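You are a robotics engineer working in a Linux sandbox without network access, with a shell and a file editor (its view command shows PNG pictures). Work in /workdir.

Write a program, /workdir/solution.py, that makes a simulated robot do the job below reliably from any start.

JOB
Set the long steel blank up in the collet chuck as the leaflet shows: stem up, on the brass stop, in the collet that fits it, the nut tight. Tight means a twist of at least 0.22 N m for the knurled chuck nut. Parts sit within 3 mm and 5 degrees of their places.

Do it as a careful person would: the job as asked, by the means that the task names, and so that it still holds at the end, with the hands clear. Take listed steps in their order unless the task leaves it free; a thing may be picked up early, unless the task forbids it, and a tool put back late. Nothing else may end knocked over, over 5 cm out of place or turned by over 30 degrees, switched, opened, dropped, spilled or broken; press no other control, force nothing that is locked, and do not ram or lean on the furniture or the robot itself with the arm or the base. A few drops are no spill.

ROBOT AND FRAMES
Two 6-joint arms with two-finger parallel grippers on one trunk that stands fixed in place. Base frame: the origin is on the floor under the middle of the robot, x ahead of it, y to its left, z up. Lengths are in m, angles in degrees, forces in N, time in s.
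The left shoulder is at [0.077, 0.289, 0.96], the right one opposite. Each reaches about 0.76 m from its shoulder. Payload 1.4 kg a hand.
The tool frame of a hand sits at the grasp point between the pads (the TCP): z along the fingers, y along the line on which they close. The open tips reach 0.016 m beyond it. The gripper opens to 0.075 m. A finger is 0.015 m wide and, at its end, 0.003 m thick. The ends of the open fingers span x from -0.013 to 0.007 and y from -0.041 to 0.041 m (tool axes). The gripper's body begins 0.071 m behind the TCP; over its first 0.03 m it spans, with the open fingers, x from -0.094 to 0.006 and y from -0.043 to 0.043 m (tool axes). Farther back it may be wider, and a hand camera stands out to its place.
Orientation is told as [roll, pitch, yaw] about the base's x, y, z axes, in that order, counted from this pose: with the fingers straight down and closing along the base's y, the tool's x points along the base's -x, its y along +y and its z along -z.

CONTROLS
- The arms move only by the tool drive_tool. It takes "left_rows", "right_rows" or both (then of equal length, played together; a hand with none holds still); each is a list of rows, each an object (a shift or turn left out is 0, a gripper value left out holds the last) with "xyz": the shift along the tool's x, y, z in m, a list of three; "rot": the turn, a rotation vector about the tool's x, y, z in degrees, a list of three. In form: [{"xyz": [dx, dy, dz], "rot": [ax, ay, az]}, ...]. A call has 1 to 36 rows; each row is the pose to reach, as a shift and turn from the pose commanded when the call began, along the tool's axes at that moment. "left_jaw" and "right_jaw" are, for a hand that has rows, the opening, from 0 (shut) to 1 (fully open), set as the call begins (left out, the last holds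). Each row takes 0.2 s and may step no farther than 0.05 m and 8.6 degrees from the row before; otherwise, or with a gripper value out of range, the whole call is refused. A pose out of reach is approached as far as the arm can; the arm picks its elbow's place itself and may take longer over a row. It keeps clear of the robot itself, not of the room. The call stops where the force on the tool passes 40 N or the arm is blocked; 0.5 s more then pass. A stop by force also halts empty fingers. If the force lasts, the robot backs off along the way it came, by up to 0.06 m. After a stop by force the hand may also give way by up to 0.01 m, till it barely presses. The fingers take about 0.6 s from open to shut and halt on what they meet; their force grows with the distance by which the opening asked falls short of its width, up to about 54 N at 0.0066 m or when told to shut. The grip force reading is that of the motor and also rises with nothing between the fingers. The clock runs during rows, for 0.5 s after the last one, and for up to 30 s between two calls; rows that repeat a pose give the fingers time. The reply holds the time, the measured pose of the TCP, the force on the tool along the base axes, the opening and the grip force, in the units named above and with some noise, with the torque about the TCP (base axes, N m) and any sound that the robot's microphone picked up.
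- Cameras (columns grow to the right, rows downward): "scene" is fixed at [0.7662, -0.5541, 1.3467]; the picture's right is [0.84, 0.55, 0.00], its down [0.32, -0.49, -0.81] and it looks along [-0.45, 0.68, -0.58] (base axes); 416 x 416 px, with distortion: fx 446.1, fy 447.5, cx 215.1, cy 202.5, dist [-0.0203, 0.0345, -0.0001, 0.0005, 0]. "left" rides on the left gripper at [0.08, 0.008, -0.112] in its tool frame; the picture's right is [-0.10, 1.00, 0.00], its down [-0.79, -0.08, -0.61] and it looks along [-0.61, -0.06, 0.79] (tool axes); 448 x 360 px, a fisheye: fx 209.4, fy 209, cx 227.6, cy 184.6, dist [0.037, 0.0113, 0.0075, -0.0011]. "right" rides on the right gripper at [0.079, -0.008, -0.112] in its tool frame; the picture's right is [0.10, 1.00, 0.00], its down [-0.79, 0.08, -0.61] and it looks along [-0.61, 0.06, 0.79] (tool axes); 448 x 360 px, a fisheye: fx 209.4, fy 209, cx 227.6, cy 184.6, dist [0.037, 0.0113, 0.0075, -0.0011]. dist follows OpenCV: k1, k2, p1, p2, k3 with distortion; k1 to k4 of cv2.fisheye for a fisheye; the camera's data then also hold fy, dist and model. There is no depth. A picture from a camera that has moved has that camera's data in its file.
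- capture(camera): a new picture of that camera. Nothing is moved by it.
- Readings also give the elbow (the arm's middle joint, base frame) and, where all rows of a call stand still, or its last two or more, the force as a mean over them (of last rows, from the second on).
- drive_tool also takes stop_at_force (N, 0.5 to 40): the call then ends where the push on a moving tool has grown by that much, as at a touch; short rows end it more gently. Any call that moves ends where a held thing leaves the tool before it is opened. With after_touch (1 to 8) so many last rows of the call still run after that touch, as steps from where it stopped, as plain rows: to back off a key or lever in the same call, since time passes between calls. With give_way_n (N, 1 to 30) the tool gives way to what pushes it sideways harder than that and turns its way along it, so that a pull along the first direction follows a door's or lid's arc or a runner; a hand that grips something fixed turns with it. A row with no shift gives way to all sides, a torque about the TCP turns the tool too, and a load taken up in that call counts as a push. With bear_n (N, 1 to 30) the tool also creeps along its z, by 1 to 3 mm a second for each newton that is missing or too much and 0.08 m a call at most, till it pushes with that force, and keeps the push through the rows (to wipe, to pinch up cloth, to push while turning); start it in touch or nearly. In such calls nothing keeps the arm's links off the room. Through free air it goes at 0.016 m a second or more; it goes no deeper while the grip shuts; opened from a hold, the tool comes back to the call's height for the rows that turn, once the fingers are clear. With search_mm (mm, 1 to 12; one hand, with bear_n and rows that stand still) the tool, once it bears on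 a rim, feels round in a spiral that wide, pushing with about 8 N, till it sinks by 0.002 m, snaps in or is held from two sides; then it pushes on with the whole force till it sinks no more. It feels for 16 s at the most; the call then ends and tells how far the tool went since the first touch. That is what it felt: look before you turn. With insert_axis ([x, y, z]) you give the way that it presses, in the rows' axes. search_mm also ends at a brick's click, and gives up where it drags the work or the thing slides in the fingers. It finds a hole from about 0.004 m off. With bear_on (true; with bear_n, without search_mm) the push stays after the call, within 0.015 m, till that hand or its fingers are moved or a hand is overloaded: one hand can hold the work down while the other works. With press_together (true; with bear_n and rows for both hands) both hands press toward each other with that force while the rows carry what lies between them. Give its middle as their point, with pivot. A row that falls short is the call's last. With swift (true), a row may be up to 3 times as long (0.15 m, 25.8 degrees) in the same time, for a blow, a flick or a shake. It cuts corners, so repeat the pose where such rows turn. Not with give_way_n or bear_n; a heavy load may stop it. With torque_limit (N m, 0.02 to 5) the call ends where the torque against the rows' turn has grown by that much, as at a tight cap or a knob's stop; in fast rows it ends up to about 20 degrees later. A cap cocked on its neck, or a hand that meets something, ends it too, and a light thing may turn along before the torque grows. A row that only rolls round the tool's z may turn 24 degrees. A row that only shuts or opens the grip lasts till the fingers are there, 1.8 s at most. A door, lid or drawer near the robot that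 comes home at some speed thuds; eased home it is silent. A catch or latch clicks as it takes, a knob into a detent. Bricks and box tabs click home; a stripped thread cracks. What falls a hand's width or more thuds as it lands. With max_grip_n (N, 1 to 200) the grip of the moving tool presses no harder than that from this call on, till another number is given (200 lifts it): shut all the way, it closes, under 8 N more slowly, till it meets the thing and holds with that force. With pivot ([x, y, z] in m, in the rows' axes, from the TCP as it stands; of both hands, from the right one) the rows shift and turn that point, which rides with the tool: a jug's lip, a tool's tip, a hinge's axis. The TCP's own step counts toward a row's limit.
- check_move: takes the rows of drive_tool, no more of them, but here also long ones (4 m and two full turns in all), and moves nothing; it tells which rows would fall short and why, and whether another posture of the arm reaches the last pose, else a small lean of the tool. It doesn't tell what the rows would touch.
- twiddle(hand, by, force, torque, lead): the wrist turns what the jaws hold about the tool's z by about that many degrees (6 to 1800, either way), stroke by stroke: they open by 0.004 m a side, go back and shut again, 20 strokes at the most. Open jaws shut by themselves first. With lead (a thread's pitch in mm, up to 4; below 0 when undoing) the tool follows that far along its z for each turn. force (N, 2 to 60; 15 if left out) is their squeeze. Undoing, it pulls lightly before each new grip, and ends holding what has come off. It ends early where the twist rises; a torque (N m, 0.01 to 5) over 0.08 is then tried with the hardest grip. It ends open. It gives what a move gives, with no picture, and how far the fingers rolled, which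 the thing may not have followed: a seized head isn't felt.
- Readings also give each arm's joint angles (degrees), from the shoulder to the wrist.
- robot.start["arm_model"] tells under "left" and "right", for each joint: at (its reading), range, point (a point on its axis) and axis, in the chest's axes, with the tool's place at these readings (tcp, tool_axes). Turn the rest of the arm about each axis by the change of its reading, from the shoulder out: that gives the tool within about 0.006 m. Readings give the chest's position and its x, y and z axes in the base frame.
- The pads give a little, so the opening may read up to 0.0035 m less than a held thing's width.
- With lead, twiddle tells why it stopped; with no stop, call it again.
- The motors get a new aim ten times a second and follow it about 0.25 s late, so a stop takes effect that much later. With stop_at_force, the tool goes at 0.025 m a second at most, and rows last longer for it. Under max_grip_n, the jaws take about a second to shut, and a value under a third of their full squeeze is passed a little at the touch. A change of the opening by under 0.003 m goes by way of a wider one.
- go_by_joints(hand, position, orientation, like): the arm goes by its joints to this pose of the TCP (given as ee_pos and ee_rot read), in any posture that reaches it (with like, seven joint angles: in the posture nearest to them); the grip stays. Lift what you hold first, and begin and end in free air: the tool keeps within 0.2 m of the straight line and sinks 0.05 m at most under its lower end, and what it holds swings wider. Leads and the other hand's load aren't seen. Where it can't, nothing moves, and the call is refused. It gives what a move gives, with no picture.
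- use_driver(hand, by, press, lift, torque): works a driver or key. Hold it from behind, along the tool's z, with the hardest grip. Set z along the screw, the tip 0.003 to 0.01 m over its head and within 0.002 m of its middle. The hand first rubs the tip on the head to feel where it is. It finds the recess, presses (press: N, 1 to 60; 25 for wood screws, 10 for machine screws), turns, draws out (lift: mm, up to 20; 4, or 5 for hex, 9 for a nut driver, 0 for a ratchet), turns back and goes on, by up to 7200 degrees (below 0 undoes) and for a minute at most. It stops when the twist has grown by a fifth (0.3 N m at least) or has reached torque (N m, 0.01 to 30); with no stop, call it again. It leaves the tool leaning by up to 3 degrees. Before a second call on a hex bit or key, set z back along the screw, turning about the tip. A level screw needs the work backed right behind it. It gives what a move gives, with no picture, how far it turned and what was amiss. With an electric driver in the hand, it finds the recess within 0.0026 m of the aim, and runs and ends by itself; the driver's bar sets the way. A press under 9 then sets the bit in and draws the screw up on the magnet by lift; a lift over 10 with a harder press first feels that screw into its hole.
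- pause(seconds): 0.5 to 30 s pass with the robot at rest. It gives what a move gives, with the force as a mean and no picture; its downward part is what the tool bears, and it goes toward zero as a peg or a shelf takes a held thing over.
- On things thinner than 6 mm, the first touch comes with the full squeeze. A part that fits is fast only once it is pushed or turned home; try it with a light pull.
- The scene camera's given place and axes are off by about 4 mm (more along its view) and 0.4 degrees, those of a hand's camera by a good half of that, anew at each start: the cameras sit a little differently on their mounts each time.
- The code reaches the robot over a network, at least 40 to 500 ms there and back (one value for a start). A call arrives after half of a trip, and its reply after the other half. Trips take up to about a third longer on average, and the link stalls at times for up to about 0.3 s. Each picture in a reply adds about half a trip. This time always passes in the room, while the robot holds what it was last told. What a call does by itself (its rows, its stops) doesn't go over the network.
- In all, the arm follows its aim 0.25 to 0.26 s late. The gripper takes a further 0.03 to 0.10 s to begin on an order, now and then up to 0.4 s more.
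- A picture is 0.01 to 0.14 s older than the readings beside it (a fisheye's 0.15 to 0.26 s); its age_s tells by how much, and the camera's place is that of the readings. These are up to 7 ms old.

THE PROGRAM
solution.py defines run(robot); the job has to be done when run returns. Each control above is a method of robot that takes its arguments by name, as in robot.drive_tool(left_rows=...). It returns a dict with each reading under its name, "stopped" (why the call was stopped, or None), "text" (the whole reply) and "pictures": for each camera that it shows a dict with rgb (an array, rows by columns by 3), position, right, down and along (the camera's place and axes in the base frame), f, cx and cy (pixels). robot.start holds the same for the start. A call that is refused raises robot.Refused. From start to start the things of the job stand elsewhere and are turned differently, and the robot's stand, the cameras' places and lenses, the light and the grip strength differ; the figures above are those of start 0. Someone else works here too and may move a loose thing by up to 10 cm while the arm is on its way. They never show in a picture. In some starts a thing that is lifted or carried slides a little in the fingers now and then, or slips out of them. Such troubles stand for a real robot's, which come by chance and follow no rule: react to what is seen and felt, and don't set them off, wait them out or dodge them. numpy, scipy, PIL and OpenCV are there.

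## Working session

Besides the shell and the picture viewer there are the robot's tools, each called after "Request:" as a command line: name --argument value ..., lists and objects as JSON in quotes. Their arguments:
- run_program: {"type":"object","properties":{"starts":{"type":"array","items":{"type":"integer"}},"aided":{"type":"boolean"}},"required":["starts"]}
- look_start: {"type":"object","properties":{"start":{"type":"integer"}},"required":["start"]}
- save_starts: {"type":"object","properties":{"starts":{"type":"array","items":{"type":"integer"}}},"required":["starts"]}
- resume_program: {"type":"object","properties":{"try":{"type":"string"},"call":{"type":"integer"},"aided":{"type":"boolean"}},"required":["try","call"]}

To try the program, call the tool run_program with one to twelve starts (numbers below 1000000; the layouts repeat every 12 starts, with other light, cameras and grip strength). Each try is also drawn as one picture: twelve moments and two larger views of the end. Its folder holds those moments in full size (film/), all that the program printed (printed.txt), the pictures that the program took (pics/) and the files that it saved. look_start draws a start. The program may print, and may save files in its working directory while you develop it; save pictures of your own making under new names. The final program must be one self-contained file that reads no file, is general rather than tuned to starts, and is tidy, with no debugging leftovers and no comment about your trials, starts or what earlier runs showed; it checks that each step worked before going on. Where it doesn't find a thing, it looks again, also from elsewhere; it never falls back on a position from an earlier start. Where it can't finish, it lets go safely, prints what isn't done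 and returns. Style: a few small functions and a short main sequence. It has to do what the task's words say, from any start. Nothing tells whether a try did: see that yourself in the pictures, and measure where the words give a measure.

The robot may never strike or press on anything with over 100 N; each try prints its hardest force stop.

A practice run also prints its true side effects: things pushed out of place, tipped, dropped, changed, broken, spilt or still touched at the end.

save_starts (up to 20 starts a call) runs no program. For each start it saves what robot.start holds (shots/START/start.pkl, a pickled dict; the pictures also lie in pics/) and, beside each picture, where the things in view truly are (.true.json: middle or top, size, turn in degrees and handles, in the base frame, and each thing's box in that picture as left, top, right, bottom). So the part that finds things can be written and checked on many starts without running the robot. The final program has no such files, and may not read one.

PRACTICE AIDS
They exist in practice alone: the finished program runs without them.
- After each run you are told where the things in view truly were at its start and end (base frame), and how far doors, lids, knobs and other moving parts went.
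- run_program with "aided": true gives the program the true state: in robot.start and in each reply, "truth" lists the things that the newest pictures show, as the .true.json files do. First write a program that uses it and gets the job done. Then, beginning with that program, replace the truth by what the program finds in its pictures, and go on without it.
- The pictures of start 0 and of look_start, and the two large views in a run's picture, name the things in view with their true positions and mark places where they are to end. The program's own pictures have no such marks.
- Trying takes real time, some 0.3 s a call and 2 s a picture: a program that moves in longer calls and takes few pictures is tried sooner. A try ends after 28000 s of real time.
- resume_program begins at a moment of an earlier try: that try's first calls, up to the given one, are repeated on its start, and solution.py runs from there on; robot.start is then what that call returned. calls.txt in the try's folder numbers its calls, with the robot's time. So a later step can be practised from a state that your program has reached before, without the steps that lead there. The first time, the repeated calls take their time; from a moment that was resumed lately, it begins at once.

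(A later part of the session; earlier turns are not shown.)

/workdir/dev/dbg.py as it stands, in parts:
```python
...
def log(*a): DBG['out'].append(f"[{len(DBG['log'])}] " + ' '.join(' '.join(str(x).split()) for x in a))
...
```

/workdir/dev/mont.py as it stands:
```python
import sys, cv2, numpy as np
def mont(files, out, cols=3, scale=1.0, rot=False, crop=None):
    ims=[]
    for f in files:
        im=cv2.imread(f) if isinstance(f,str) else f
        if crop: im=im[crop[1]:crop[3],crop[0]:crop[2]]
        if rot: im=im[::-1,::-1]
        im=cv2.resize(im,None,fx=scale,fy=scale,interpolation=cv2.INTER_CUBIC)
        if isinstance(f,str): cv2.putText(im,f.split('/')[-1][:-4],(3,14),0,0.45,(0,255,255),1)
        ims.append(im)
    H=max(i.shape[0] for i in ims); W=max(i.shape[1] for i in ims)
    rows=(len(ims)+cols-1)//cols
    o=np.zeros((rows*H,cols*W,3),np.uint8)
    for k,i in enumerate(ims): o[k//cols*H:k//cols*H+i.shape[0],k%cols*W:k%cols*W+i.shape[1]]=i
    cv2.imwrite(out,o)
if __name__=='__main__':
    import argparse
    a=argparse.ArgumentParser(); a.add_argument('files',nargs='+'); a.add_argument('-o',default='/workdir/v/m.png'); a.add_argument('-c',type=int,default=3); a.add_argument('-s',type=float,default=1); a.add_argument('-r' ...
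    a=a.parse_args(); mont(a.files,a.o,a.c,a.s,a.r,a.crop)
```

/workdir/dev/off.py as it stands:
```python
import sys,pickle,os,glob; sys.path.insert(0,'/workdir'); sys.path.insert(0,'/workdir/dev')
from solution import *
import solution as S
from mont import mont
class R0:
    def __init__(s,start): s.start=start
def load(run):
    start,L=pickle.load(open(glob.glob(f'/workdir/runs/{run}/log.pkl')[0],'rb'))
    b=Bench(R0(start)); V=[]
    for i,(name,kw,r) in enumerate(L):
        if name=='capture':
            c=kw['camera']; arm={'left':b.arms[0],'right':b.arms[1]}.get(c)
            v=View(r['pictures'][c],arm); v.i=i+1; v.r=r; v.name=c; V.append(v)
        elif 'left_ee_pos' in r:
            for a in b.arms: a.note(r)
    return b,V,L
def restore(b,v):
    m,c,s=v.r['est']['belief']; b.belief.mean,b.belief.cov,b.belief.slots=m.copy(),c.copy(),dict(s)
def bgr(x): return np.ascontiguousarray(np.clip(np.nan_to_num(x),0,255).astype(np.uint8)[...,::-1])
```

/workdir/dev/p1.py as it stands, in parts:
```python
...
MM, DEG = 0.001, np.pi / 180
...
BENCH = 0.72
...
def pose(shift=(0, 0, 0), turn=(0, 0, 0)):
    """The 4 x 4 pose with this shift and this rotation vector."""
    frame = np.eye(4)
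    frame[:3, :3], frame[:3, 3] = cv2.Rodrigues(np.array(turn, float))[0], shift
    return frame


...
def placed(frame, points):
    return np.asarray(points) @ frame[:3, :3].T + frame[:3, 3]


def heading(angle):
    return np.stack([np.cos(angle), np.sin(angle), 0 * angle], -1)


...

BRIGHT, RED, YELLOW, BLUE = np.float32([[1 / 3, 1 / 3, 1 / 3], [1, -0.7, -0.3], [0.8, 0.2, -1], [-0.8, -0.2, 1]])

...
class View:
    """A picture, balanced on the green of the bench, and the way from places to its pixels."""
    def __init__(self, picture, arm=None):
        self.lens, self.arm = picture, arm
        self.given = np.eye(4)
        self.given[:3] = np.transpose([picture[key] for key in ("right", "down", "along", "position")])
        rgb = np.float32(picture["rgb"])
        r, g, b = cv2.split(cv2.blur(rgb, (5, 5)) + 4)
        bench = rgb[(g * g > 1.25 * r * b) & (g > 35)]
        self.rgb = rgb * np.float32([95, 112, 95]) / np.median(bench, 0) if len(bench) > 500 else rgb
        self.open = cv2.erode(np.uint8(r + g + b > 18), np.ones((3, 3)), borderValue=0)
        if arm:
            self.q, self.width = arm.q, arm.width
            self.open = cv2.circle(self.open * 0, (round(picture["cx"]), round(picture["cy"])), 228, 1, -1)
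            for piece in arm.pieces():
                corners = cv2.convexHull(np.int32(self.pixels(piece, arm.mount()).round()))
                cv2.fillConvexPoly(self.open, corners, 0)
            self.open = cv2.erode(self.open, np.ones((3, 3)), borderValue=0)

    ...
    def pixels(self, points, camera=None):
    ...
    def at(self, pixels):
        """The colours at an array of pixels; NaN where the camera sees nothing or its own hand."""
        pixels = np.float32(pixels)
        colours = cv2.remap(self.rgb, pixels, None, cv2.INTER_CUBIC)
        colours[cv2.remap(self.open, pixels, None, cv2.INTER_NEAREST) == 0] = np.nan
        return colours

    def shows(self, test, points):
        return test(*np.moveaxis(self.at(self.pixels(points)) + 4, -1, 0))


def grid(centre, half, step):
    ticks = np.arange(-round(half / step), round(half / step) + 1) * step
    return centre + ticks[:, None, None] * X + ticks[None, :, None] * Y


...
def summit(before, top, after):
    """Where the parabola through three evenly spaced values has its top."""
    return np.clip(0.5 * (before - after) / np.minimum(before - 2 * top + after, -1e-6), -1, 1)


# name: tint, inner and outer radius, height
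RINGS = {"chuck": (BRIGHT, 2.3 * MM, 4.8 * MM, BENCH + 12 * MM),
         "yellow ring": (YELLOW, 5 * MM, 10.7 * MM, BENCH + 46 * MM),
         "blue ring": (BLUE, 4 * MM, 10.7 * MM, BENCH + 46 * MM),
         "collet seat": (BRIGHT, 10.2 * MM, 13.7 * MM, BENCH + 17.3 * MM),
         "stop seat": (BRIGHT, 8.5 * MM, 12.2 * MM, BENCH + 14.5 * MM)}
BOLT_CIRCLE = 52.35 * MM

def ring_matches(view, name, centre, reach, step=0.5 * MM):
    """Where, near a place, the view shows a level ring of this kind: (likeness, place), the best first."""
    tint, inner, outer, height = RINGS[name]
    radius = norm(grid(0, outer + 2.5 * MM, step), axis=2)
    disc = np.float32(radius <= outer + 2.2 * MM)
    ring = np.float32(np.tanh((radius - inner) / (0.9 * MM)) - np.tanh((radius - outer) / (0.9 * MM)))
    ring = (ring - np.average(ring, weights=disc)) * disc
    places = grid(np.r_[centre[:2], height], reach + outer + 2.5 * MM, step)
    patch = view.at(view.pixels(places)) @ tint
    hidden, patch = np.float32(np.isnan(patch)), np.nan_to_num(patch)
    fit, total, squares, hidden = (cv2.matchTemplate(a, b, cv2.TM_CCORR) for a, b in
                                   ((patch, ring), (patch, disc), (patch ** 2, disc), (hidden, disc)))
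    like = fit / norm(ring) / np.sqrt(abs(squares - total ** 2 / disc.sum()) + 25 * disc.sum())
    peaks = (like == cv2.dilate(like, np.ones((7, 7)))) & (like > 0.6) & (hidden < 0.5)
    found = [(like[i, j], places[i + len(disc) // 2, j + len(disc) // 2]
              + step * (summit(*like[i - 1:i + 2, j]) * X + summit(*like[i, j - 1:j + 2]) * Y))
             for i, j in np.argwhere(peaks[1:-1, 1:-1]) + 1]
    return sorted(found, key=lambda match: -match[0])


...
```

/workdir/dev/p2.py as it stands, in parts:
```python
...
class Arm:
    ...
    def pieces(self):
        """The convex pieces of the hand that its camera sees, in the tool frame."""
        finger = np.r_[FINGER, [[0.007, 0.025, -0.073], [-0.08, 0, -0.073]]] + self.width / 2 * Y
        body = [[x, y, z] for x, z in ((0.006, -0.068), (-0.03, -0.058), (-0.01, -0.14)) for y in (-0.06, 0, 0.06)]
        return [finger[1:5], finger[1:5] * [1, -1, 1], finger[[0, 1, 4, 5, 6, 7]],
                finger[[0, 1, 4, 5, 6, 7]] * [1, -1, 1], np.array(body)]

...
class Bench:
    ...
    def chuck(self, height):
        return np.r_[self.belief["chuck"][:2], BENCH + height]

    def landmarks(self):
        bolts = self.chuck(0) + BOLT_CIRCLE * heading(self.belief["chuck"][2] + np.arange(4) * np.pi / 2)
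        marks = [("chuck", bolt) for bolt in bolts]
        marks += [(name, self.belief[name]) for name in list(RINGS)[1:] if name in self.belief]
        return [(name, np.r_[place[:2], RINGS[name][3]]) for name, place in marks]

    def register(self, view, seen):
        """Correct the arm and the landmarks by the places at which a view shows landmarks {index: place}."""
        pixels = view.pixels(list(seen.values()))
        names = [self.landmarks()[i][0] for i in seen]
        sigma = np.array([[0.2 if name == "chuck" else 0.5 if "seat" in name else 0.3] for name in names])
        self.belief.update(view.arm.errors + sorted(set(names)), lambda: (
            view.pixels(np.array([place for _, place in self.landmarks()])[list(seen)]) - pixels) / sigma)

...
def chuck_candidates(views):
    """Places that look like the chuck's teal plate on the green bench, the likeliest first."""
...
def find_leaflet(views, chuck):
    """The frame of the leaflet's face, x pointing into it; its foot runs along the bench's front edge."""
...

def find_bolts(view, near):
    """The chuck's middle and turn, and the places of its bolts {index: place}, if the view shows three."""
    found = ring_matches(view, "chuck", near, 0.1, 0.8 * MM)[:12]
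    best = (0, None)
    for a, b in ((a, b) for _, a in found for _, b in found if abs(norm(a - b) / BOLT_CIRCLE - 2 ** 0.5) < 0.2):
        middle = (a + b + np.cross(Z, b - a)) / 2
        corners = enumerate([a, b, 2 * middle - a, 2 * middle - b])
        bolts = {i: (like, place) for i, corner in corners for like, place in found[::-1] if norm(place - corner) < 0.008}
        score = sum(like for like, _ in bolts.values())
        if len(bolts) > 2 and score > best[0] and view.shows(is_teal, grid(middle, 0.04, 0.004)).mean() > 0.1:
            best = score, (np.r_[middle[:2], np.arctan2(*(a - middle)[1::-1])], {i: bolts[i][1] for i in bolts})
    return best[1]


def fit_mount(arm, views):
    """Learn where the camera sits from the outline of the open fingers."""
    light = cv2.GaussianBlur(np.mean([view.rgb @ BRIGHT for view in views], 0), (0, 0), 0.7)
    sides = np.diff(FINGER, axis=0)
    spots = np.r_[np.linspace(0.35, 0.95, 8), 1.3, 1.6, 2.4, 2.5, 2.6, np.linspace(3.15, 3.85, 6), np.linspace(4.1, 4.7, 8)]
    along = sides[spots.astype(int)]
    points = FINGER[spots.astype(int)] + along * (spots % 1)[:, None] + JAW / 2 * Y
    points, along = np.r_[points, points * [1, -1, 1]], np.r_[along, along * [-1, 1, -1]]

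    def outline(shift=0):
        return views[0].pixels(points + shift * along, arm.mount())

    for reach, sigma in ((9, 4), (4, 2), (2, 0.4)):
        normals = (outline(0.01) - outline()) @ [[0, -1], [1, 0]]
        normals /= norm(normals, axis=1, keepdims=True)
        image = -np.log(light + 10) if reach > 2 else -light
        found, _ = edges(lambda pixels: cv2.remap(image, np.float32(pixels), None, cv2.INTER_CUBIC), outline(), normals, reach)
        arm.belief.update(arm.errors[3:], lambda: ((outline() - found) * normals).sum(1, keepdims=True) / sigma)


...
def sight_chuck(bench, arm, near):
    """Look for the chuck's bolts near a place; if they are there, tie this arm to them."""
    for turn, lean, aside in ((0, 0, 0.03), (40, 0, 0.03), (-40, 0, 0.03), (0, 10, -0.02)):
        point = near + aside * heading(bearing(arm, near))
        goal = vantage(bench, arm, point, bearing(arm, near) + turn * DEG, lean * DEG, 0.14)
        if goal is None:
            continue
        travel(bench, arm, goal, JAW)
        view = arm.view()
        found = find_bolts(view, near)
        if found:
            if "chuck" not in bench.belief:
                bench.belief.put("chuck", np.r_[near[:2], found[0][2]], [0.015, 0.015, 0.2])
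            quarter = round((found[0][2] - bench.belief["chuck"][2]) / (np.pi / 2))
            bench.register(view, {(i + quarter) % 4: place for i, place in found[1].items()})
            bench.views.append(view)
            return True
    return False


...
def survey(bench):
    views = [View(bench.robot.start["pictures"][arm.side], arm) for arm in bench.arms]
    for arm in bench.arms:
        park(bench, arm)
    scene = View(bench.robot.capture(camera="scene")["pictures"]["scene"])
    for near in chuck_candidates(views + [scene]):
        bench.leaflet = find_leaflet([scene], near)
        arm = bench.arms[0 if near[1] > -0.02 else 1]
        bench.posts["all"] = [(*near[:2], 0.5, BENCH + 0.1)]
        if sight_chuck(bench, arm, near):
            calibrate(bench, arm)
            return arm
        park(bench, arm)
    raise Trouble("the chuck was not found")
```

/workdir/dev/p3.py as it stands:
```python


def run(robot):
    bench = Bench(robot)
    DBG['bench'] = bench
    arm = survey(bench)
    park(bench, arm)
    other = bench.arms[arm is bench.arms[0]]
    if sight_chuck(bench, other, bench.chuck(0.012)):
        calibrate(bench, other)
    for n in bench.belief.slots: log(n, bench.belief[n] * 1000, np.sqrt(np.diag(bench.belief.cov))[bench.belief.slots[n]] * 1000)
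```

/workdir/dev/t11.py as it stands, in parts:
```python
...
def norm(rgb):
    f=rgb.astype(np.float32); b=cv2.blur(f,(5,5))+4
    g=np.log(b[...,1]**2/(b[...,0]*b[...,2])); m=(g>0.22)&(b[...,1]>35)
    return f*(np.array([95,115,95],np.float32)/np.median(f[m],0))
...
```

View /workdir/v/m.png

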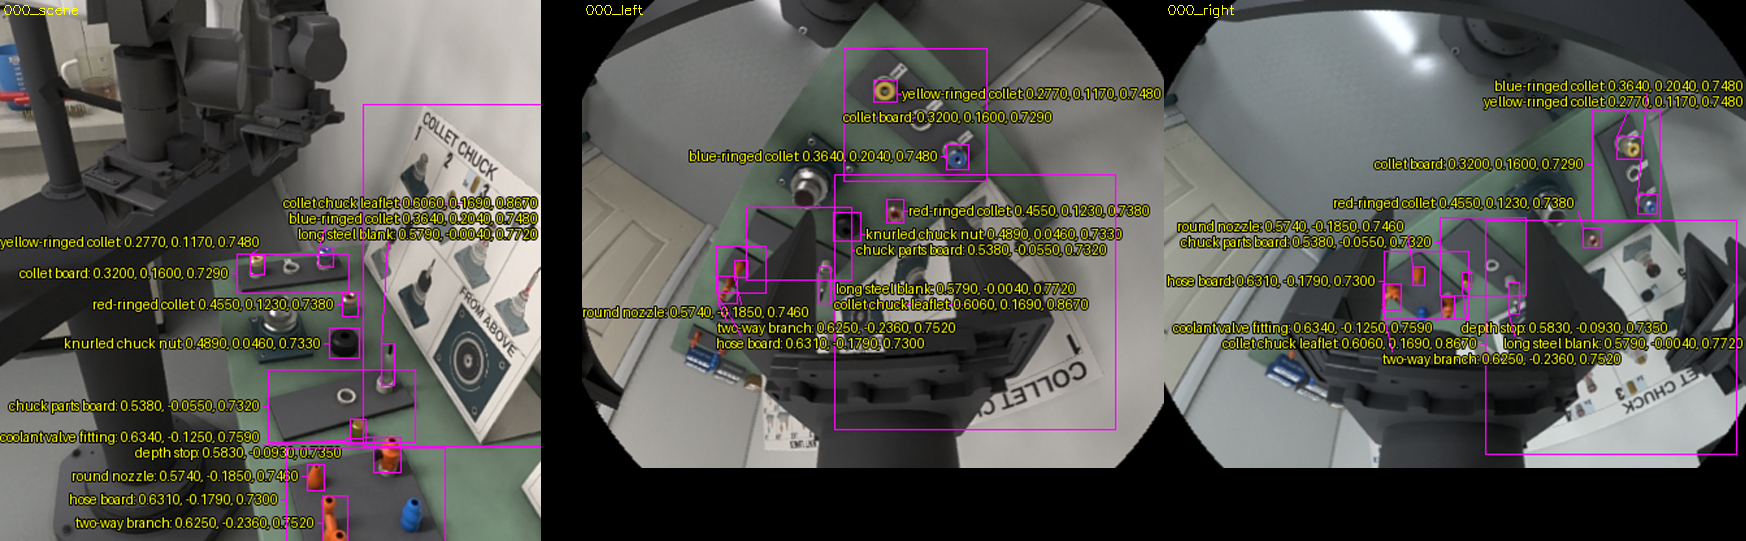

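```bash
cd /workdir; F=""; for s in 3 4 6 8 10 11; do F="$F $(ls runs/008_start$s/pics/*.png | grep -v 000_ | grep -v scene | head -2)"; done; python dev/mont.py $F -c 4 -s 1.1
```

```text
(no output)
```

View /workdir/v/m.png

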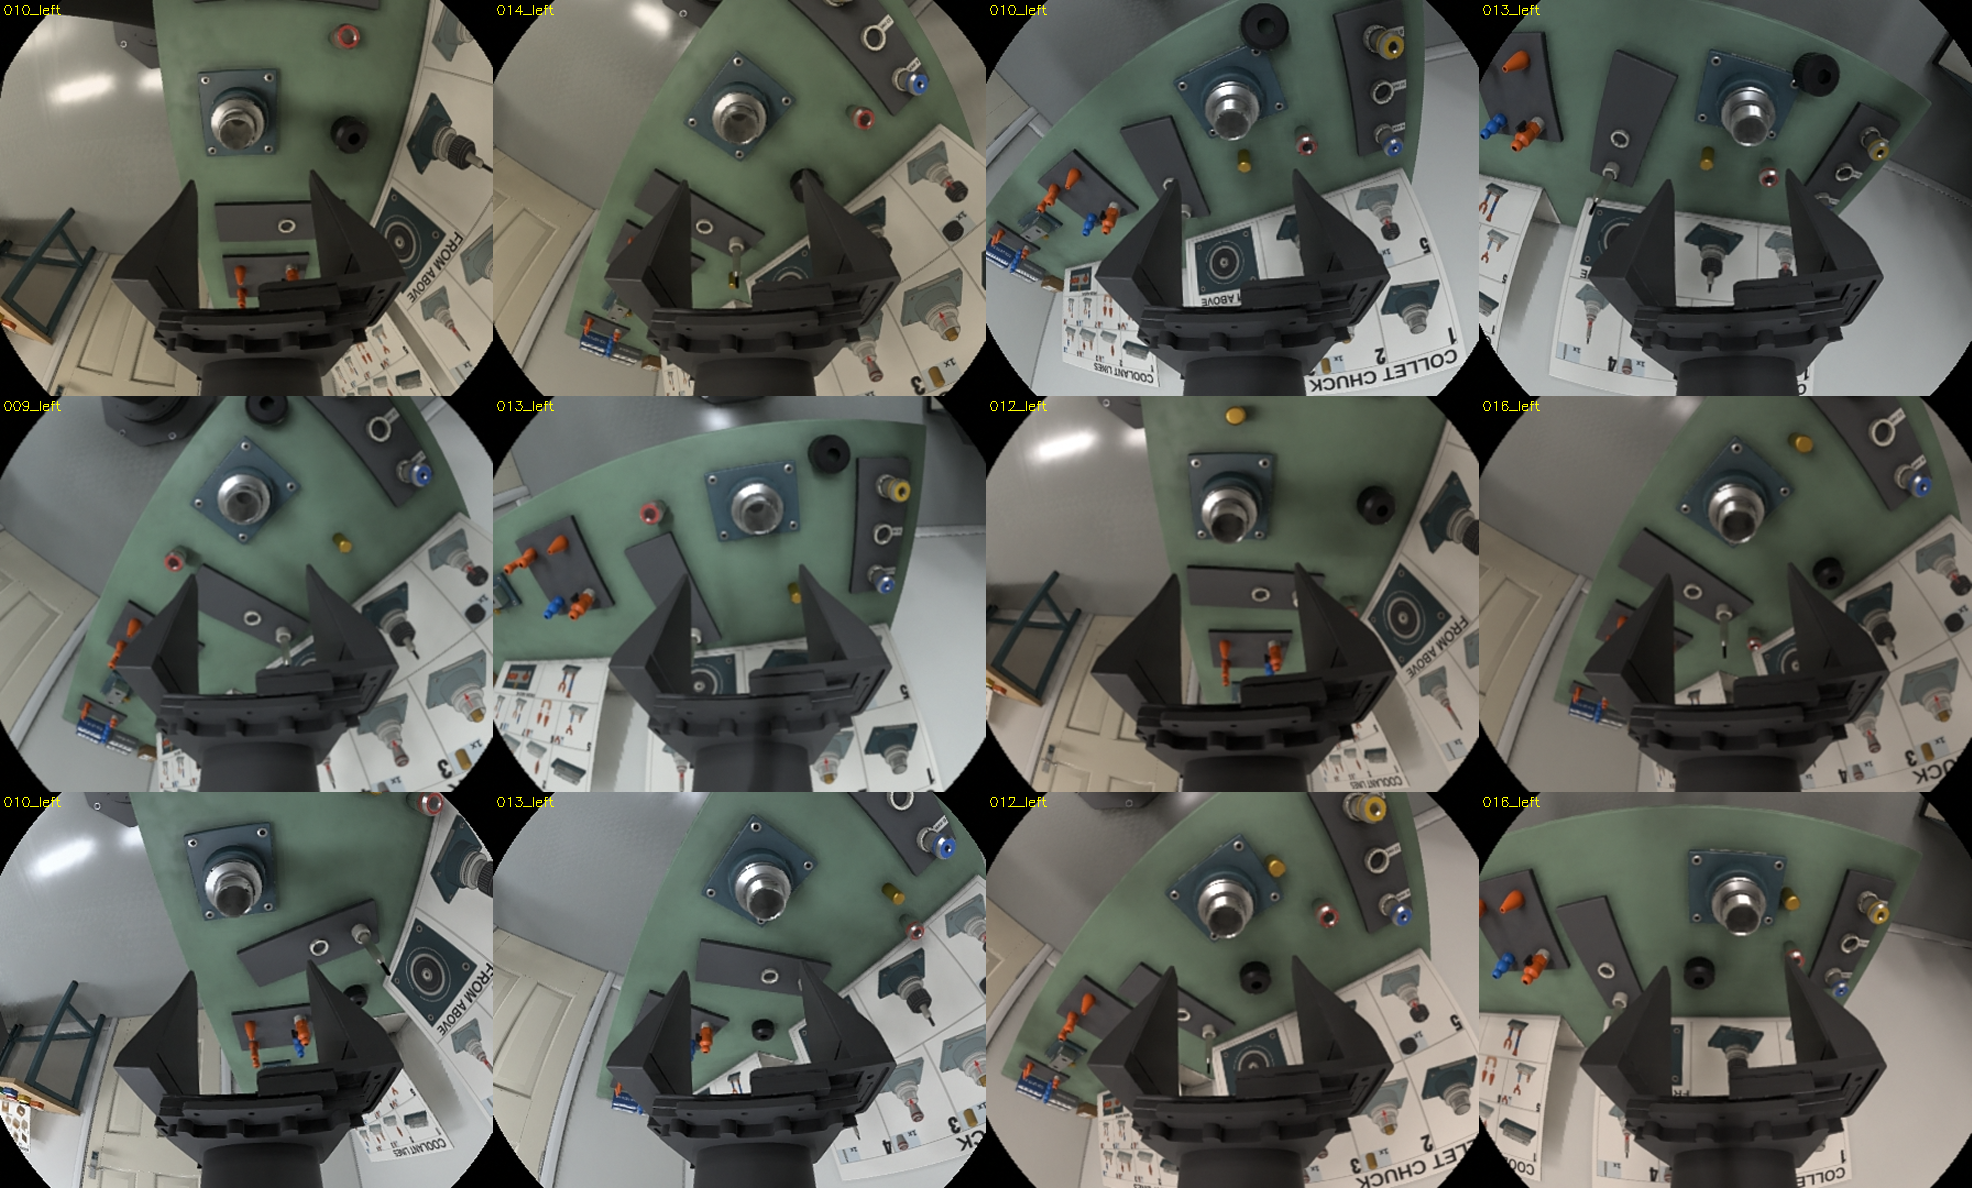

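```bash
cd /workdir/dev; cat > t13.py <<'E'
from off import *
tiles=[]; P=[]
for s in (3,4,6,8,10,11):
    b,V,L=load(f'008_start{s}')
    views=[View(b.robot.start['pictures'][a.side],None) for a in b.arms]
    near=next(chuck_candidates([V[0]]))
    for v in V[1:5]:
        S.RINGS['chuck']=(BRIGHT,1.7*MM,4.0*MM,BENCH+.012)
        f=ring_matches(v,'chuck',near,.09,.5*MM)[:6]
        print(s,v.i,[round(float(x[0]),2) for x in f],[round(norm(x[1][:2]-near[:2])*1000) for x in f], find_bolts(v,near) is not None)
        for l,p in f[:4]:
            pt=v.at(v.pixels(grid(p,.008,.2*MM))); tiles.append(bgr(pt)); 
            if l>.7: P.append(pt@BRIGHT)
mont(tiles,'/workdir/v/m.png',16,1.3)
m=np.nanmean(P,0); r=norm(grid(0,.008,.2*MM),axis=2)/MM
for a in np.arange(0,8,.4): print(round(a,1),round(m[abs(r-a)<.2].mean()),end='; ')
E
python t13.py
```

```text
3 8 [0.74] [51] False
3 11 [] [] False
3 14 [0.78, 0.62] [53, 27] False
3 18 [] [] False
4 8 [0.64, 0.61] [102, 9] False
4 11 [0.71, 0.66, 0.64] [106, 13, 9] False
4 14 [] [] False
4 17 [0.67] [9] False
6 7 [0.88] [95] False
6 10 [0.61] [88] False
6 13 [0.74] [50] False
6 16 [0.71, 0.6] [8, 25] False
8 9 [0.62, 0.62] [79, 52] False
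8 12 [0.67] [20] False
8 15 [0.89, 0.72] [51, 43] False
8 18 [] [] False
10 8 [0.64] [74] False
10 11 [0.63] [11] False
10 14 [0.68, 0.63] [77, 65] False
10 17 [] [] False
11 9 [0.67, 0.61] [108, 53] False
11 12 [0.74, 0.69] [108, 16] False
11 15 [0.61, 0.61] [24, 51] False
11 18 [0.73, 0.69, 0.62, 0.61] [110, 13, 52, 27] False
0.0 137; 0.4 141; 0.8 150; 1.2 163; 1.6 177; 2.0 190; 2.4 201; 2.8 203; 3.2 197; 3.6 182; 4.0 162; 4.4 141; 4.8 123; 5.2 110; 5.6 102; 6.0 98; 6.4 96; 6.8 95; 7.2 95; 7.6 95; 
```

View /workdir/v/m.png

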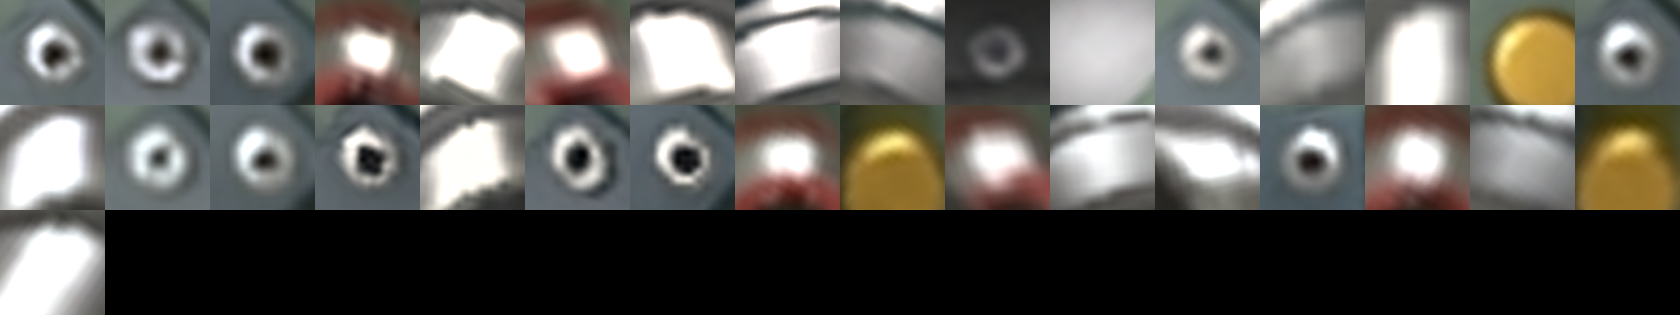

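```bash
cd /workdir/dev; cat > t13.py <<'E'
from off import *
tiles=[]; P=[]
for s in (3,4,10):
    b,V,L=load(f'008_start{s}')
    near=next(chuck_candidates([V[0]]))
    for view in V[2:3]:
        tint,inner,outer,height=BRIGHT,1.9*MM,4.2*MM,BENCH+.012; step=.5*MM
        radius = norm(grid(0, outer + 2.5 * MM, step), axis=2)
        disc = np.float32(radius <= outer + 2.2 * MM)
        ring = np.float32(np.tanh((radius - inner) / (0.9 * MM)) - np.tanh((radius - outer) / (0.9 * MM)))
        ring = (ring - np.average(ring, weights=disc)) * disc
        places = grid(np.r_[near[:2], height], .09 + outer + 2.5 * MM, step)
        rgb=view.at(view.pixels(places)); patch = rgb @ tint
        hidden, patch = np.float32(np.isnan(patch)), np.nan_to_num(patch)
        fit, total, squares, hidden = (cv2.matchTemplate(a, b, cv2.TM_CCORR) for a, b in ((patch, ring), (patch, disc), (patch ** 2, disc), (hidden, disc)))
        like = fit / norm(ring) / np.sqrt(abs(squares - total ** 2 / disc.sum()) + 25 * disc.sum())
        print(like.dtype,like.max(),hidden.max(),ring.shape,ring.dtype,patch.dtype)
        tiles+=[bgr(rgb),bgr(np.dstack([like*255]*3))]
mont(tiles,'/workdir/v/m.png',4,1.2)
E
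python t13.py
```

```text
float32 0.5893817 489.0 (27, 27) float32 float32
float32 0.66826016 509.00006 (27, 27) float32 float32
float32 0.64105076 9.0 (27, 27) float32 float32
```

View /workdir/v/m.png

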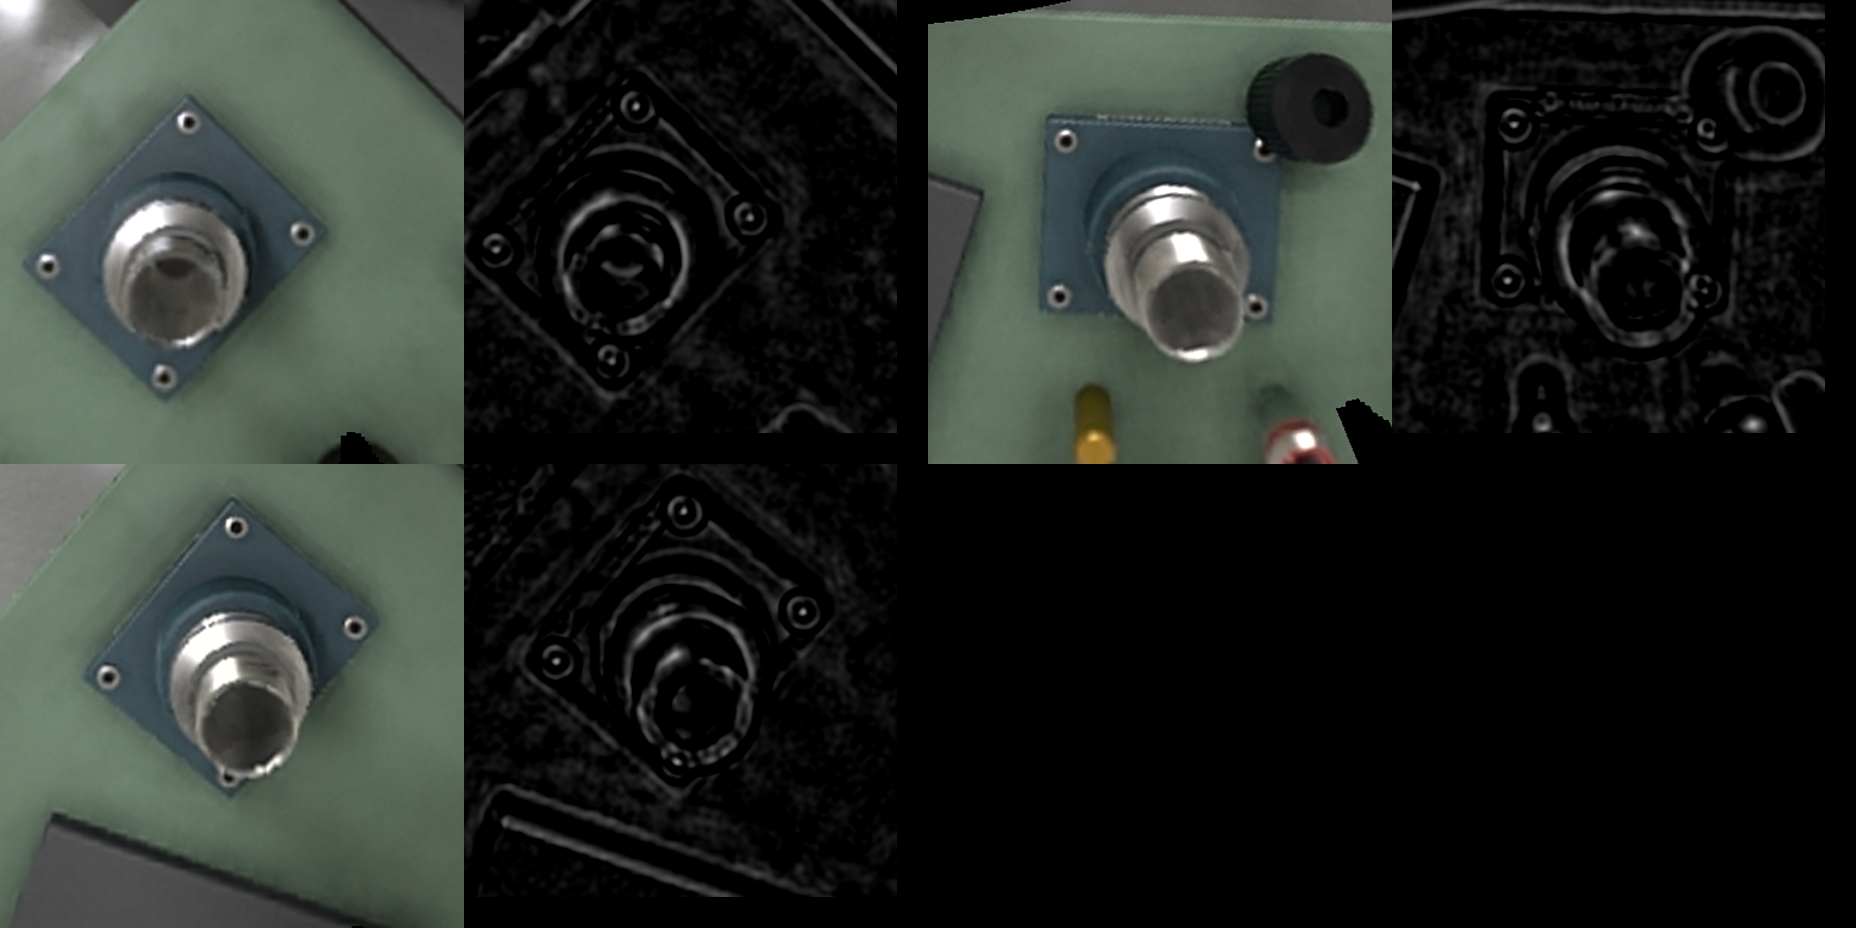

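```bash
cd /workdir/dev; cat > t13.py <<'E'
from off import *
import itertools
def matches(view,centre,reach,prof,step=.5*MM,thr=.45,logi=False):
    outer=prof[0][-1]*MM
    radius = norm(grid(0, outer, step), axis=2)
    disc = np.float32(radius <= outer)
    ring = np.float32(np.interp(radius/MM,*prof))
    ring = (ring - np.average(ring, weights=disc)) * disc
    places = grid(np.r_[centre[:2], .732], reach + outer, step)
    patch = view.at(view.pixels(places)) @ np.float32([1,0,0])
    if logi: patch=100*np.log(np.maximum(patch,0)+20)-450
    hidden, patch = np.float32(np.isnan(patch)), np.nan_to_num(patch)
    fit, total, squares, hidden = (cv2.matchTemplate(a, b, cv2.TM_CCORR) for a, b in ((patch, ring), (patch, disc), (patch ** 2, disc), (hidden, disc)))
    like = fit / norm(ring) / np.sqrt(abs(squares - total ** 2 / disc.sum()) + 25 * disc.sum())
    peaks = (like == cv2.dilate(like, np.ones((7, 7)))) & (like > thr) & (hidden < 0.5)
    found = [(like[i, j], places[i + len(disc) // 2, j + len(disc) // 2] + step * (summit(*like[i - 1:i + 2, j]) * X + summit(*like[i, j - 1:j + 2]) * Y)) for i, j in np.argwhere(peaks[1:-1, 1:-1]) + 1]
    return sorted(found, key=lambda match: -match[0])
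def rect(found):
    best=(0,[])
    for (_,a),(_,b) in itertools.permutations(found,2):
        if abs(norm(a-b)-.082)>.008: continue
        n=np.cross(Z,b-a)*65/82
        c=[max([f for f in found if norm(f[1]-k)<.006],key=lambda f:f[0],default=None) for k in (a,b,b+n,a+n)]
        sc=sum(f[0] for f in c if f)
        if sc>best[0]: best=sc,c
    return best[1]
D=[]
for s in (3,4,6,8,10,11):
    b,V,L=load(f'008_start{s}'); near=next(chuck_candidates([V[0]])); D+=[(s,v,near) for v in V[1:5]]
for prof,logi in ((([1,3.3,4,5.5,7],[-.5,1,1,0,0]),False),(([1,3.3,4,5.5,7],[-.5,1,1,0,0]),True),(([1,3.1,3.8,5.6,6.8],[-.3,1,1,0,0]),True)):
    tiles=[];P=[];SC=[]
    for s,v,near in D:
        f=matches(v,near,.09,prof,logi=logi)[:14]; c=rect(f)
        SC+=[x[0] for x in c if x]
        for x in c:
            if x: pt=v.at(v.pixels(grid(x[1],.008,.2*MM))); t=bgr(pt); P.append(pt[...,0]); cv2.putText(t,'%.2f'%x[0],(1,10),0,.35,(0,255,255)); t[40,40]=(0,0,255); tiles.append(t)
    print(len(SC),np.percentile(SC,[5,25,50,75]))
mont(tiles,'/workdir/v/m.png',16,1.3)
m=np.nanmedian(P,0); r=norm(grid(0,.008,.2*MM),axis=2)/MM
for a in np.arange(0,8,.4): print(round(a,1),round(m[abs(r-a)<.2].mean()),end='; ')
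E
python t13.py
```

```text
87 [0.6  0.67 0.74 0.8 ]
87 [0.64 0.71 0.78 0.84]
85 [0.62 0.69 0.76 0.81]
0.0 21; 0.4 23; 0.8 28; 1.2 39; 1.6 55; 2.0 75; 2.4 97; 2.8 116; 3.2 129; 3.6 134; 4.0 129; 4.4 117; 4.8 102; 5.2 87; 5.6 77; 6.0 69; 6.4 64; 6.8 63; 7.2 64; 7.6 65; 
```

View /workdir/v/m.png

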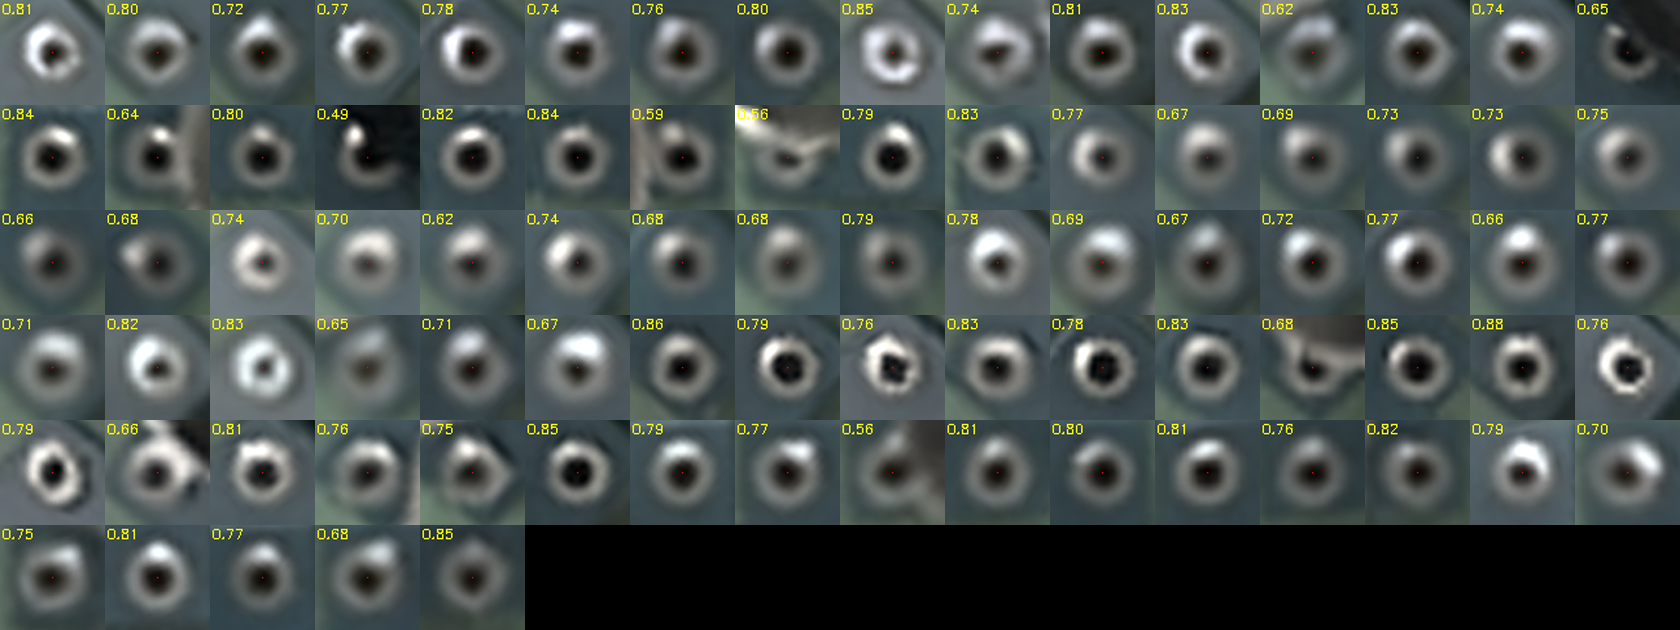

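```bash
cd /workdir/dev; python - <<'E'
import re
s=open('p1.py').read()
s=s.replace('''BRIGHT, RED, YELLOW, BLUE = np.float32([[1 / 3, 1 / 3, 1 / 3], [1, -0.7, -0.3], [0.8, 0.2, -1], [-0.8, -0.2, 1]])''','''BRIGHT, RED, YELLOW, BLUE = np.float32([[0.7, 0.3, 0], [1, -0.7, -0.3], [0.8, 0.2, -1], [-0.8, -0.2, 1]])''')
s=s.replace('''    def shows(self, test, points):''','''    def tone(self, tint, pixels):
        """How much of a tint there is at these pixels, on a scale on which shade only adds a constant."""
        return np.log(np.maximum(self.at(pixels), 0) / 100 + 0.2) @ tint * 100

    def shows(self, test, points):''')
s=s.replace("228, 1, -1)","238, 1, -1)")
s=s[:s.index('# name: tint')]+'''# name: tint, inner and outer radius, darkness of the middle, height
RINGS = {"chuck": (BRIGHT, 2.0 * MM, 4.9 * MM, 0.9, BENCH + 12 * MM),
         "yellow ring": (YELLOW, 5 * MM, 10.7 * MM, 0, BENCH + 46 * MM),
         "blue ring": (BLUE, 4 * MM, 10.7 * MM, 0, BENCH + 46 * MM),
         "collet seat": (BRIGHT, 10.2 * MM, 13.7 * MM, 0, BENCH + 17.3 * MM),
         "stop seat": (BRIGHT, 8.5 * MM, 12.2 * MM, 0, BENCH + 14.5 * MM)}
BOLTS = np.array([[-41, -32.5, 0], [41, -32.5, 0], [41, 32.5, 0], [-41, 32.5, 0]]) * MM


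'''+s[s.index('def ring_matches'):]
s=s.replace("tint, inner, outer, height = RINGS[name]","tint, inner, outer, dark, height = RINGS[name]")
s=s.replace("np.float32(np.tanh((radius - inner)","np.float32((1 + dark) * np.tanh((radius - inner)")
s=s.replace("patch = view.at(view.pixels(places)) @ tint","patch = view.tone(tint, view.pixels(places))")
open('p1.py','w').write(s)
s=open('p2.py').read()
s=s.replace('''bolts = self.chuck(0) + BOLT_CIRCLE * heading(self.belief["chuck"][2] + np.arange(4) * np.pi / 2)
        marks = [("chuck", bolt) for bolt in bolts]''','''marks = [("chuck", bolt) for bolt in placed(pose(self.chuck(0), self.belief["chuck"][2] * Z), BOLTS)]''')
s=s.replace("RINGS[name][3]","RINGS[name][-1]")
s=s.replace('''body = [[x, y, z] for x, z in ((0.006, -0.068), (-0.03, -0.058), (-0.01, -0.14)) for y in (-0.06, 0, 0.06)]''','''body = [[x, y * side, z] for x, y, z in ((0.006, 0.06, -0.068), (-0.03, 0.06, -0.058), (-0.01, 0.03, -0.14))
                for side in (-1, 0, 1)]''')
a=s.index('def find_bolts'); b=s.index('def fit_mount')
s=s[:a]+'''def find_bolts(view, near):
    """The turn of the chuck's plate and the places of its bolts {index: place}, if the view shows three."""
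    found = ring_matches(view, "chuck", near, 0.1, 0.6 * MM)[:14]
    best = (0, None)
    for a, b in ((a, b) for _, a in found for _, b in found if abs(norm(a - b) - 2 * BOLTS[1, 0]) < 0.01):
        turn = np.arctan2(*(b - a)[1::-1])
        corners = placed(pose(a, turn * Z), (BOLTS - BOLTS[0]) * norm(a - b) / (2 * BOLTS[1, 0]))
        bolts = {i: match for i in range(4) for match in found[::-1] if norm(match[1] - corners[i]) < 0.007}
        score = sum(like for like, _ in bolts.values())
        if len(bolts) > 2 and score > best[0] and view.shows(is_teal, grid(corners.mean(0), 0.04, 0.004)).mean() > 0.1:
            best = score, (turn, {i: bolts[i][1] for i in bolts})
    return best[1]


'''+s[b:]
s=s.replace('''np.r_[near[:2], found[0][2]]''','''np.r_[near[:2], found[0]]''')
s=s.replace('''            quarter = round((found[0][2] - bench.belief["chuck"][2]) / (np.pi / 2))
            bench.register(view, {(i + quarter) % 4: place for i, place in found[1].items()})''','''            halves = round((found[0] - bench.belief["chuck"][2]) / np.pi)
            bench.register(view, {(i + 2 * halves) % 4: place for i, place in found[1].items()})''')
s=s.replace('''        bench.leaflet = find_leaflet([scene], near)
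''','''        if bench.leaflet is None:
            bench.leaflet = find_leaflet([scene], near)
''')
open('p2.py','w').write(s)
E
cat p1.py p2.py p3.py dbg.py > ../solution.py
cat > t13.py <<'E'
from off import *
for s in (3,4,6,8,10,11):
    b,V,L=load(f'008_start{s}'); near=next(chuck_candidates([V[0]]))
    print(s,[(lambda f: f and (round(f[0]/DEG%180),len(f[1])))(find_bolts(v,near)) for v in V[1:]])
E
python t13.py
```

```text
3 [(136, 4), (136, 4), (135, 4), (136, 3), None, None, None, None, (133, 3), None, None, (132, 3)]
4 [(87, 4), (87, 3), None, None, None, None, None, None, (87, 4), (87, 3), (87, 4), None]
6 [(138, 4), (139, 4), (138, 4), (139, 3), (138, 3), None, None, (138, 3), None, None, None, None, (138, 3), (139, 4), (138, 3), (139, 3)]
8 [(134, 4), (133, 3), (133, 3), (133, 3), None, (133, 3), None, None]
10 [(140, 4), (140, 4), (141, 4), (140, 4), None, (140, 3), (140, 3), (141, 3), (140, 3)]
11 [(93, 4), (93, 4), (93, 4), (93, 3), None, None, None, None, (93, 3), (93, 4), (92, 3), None]
```

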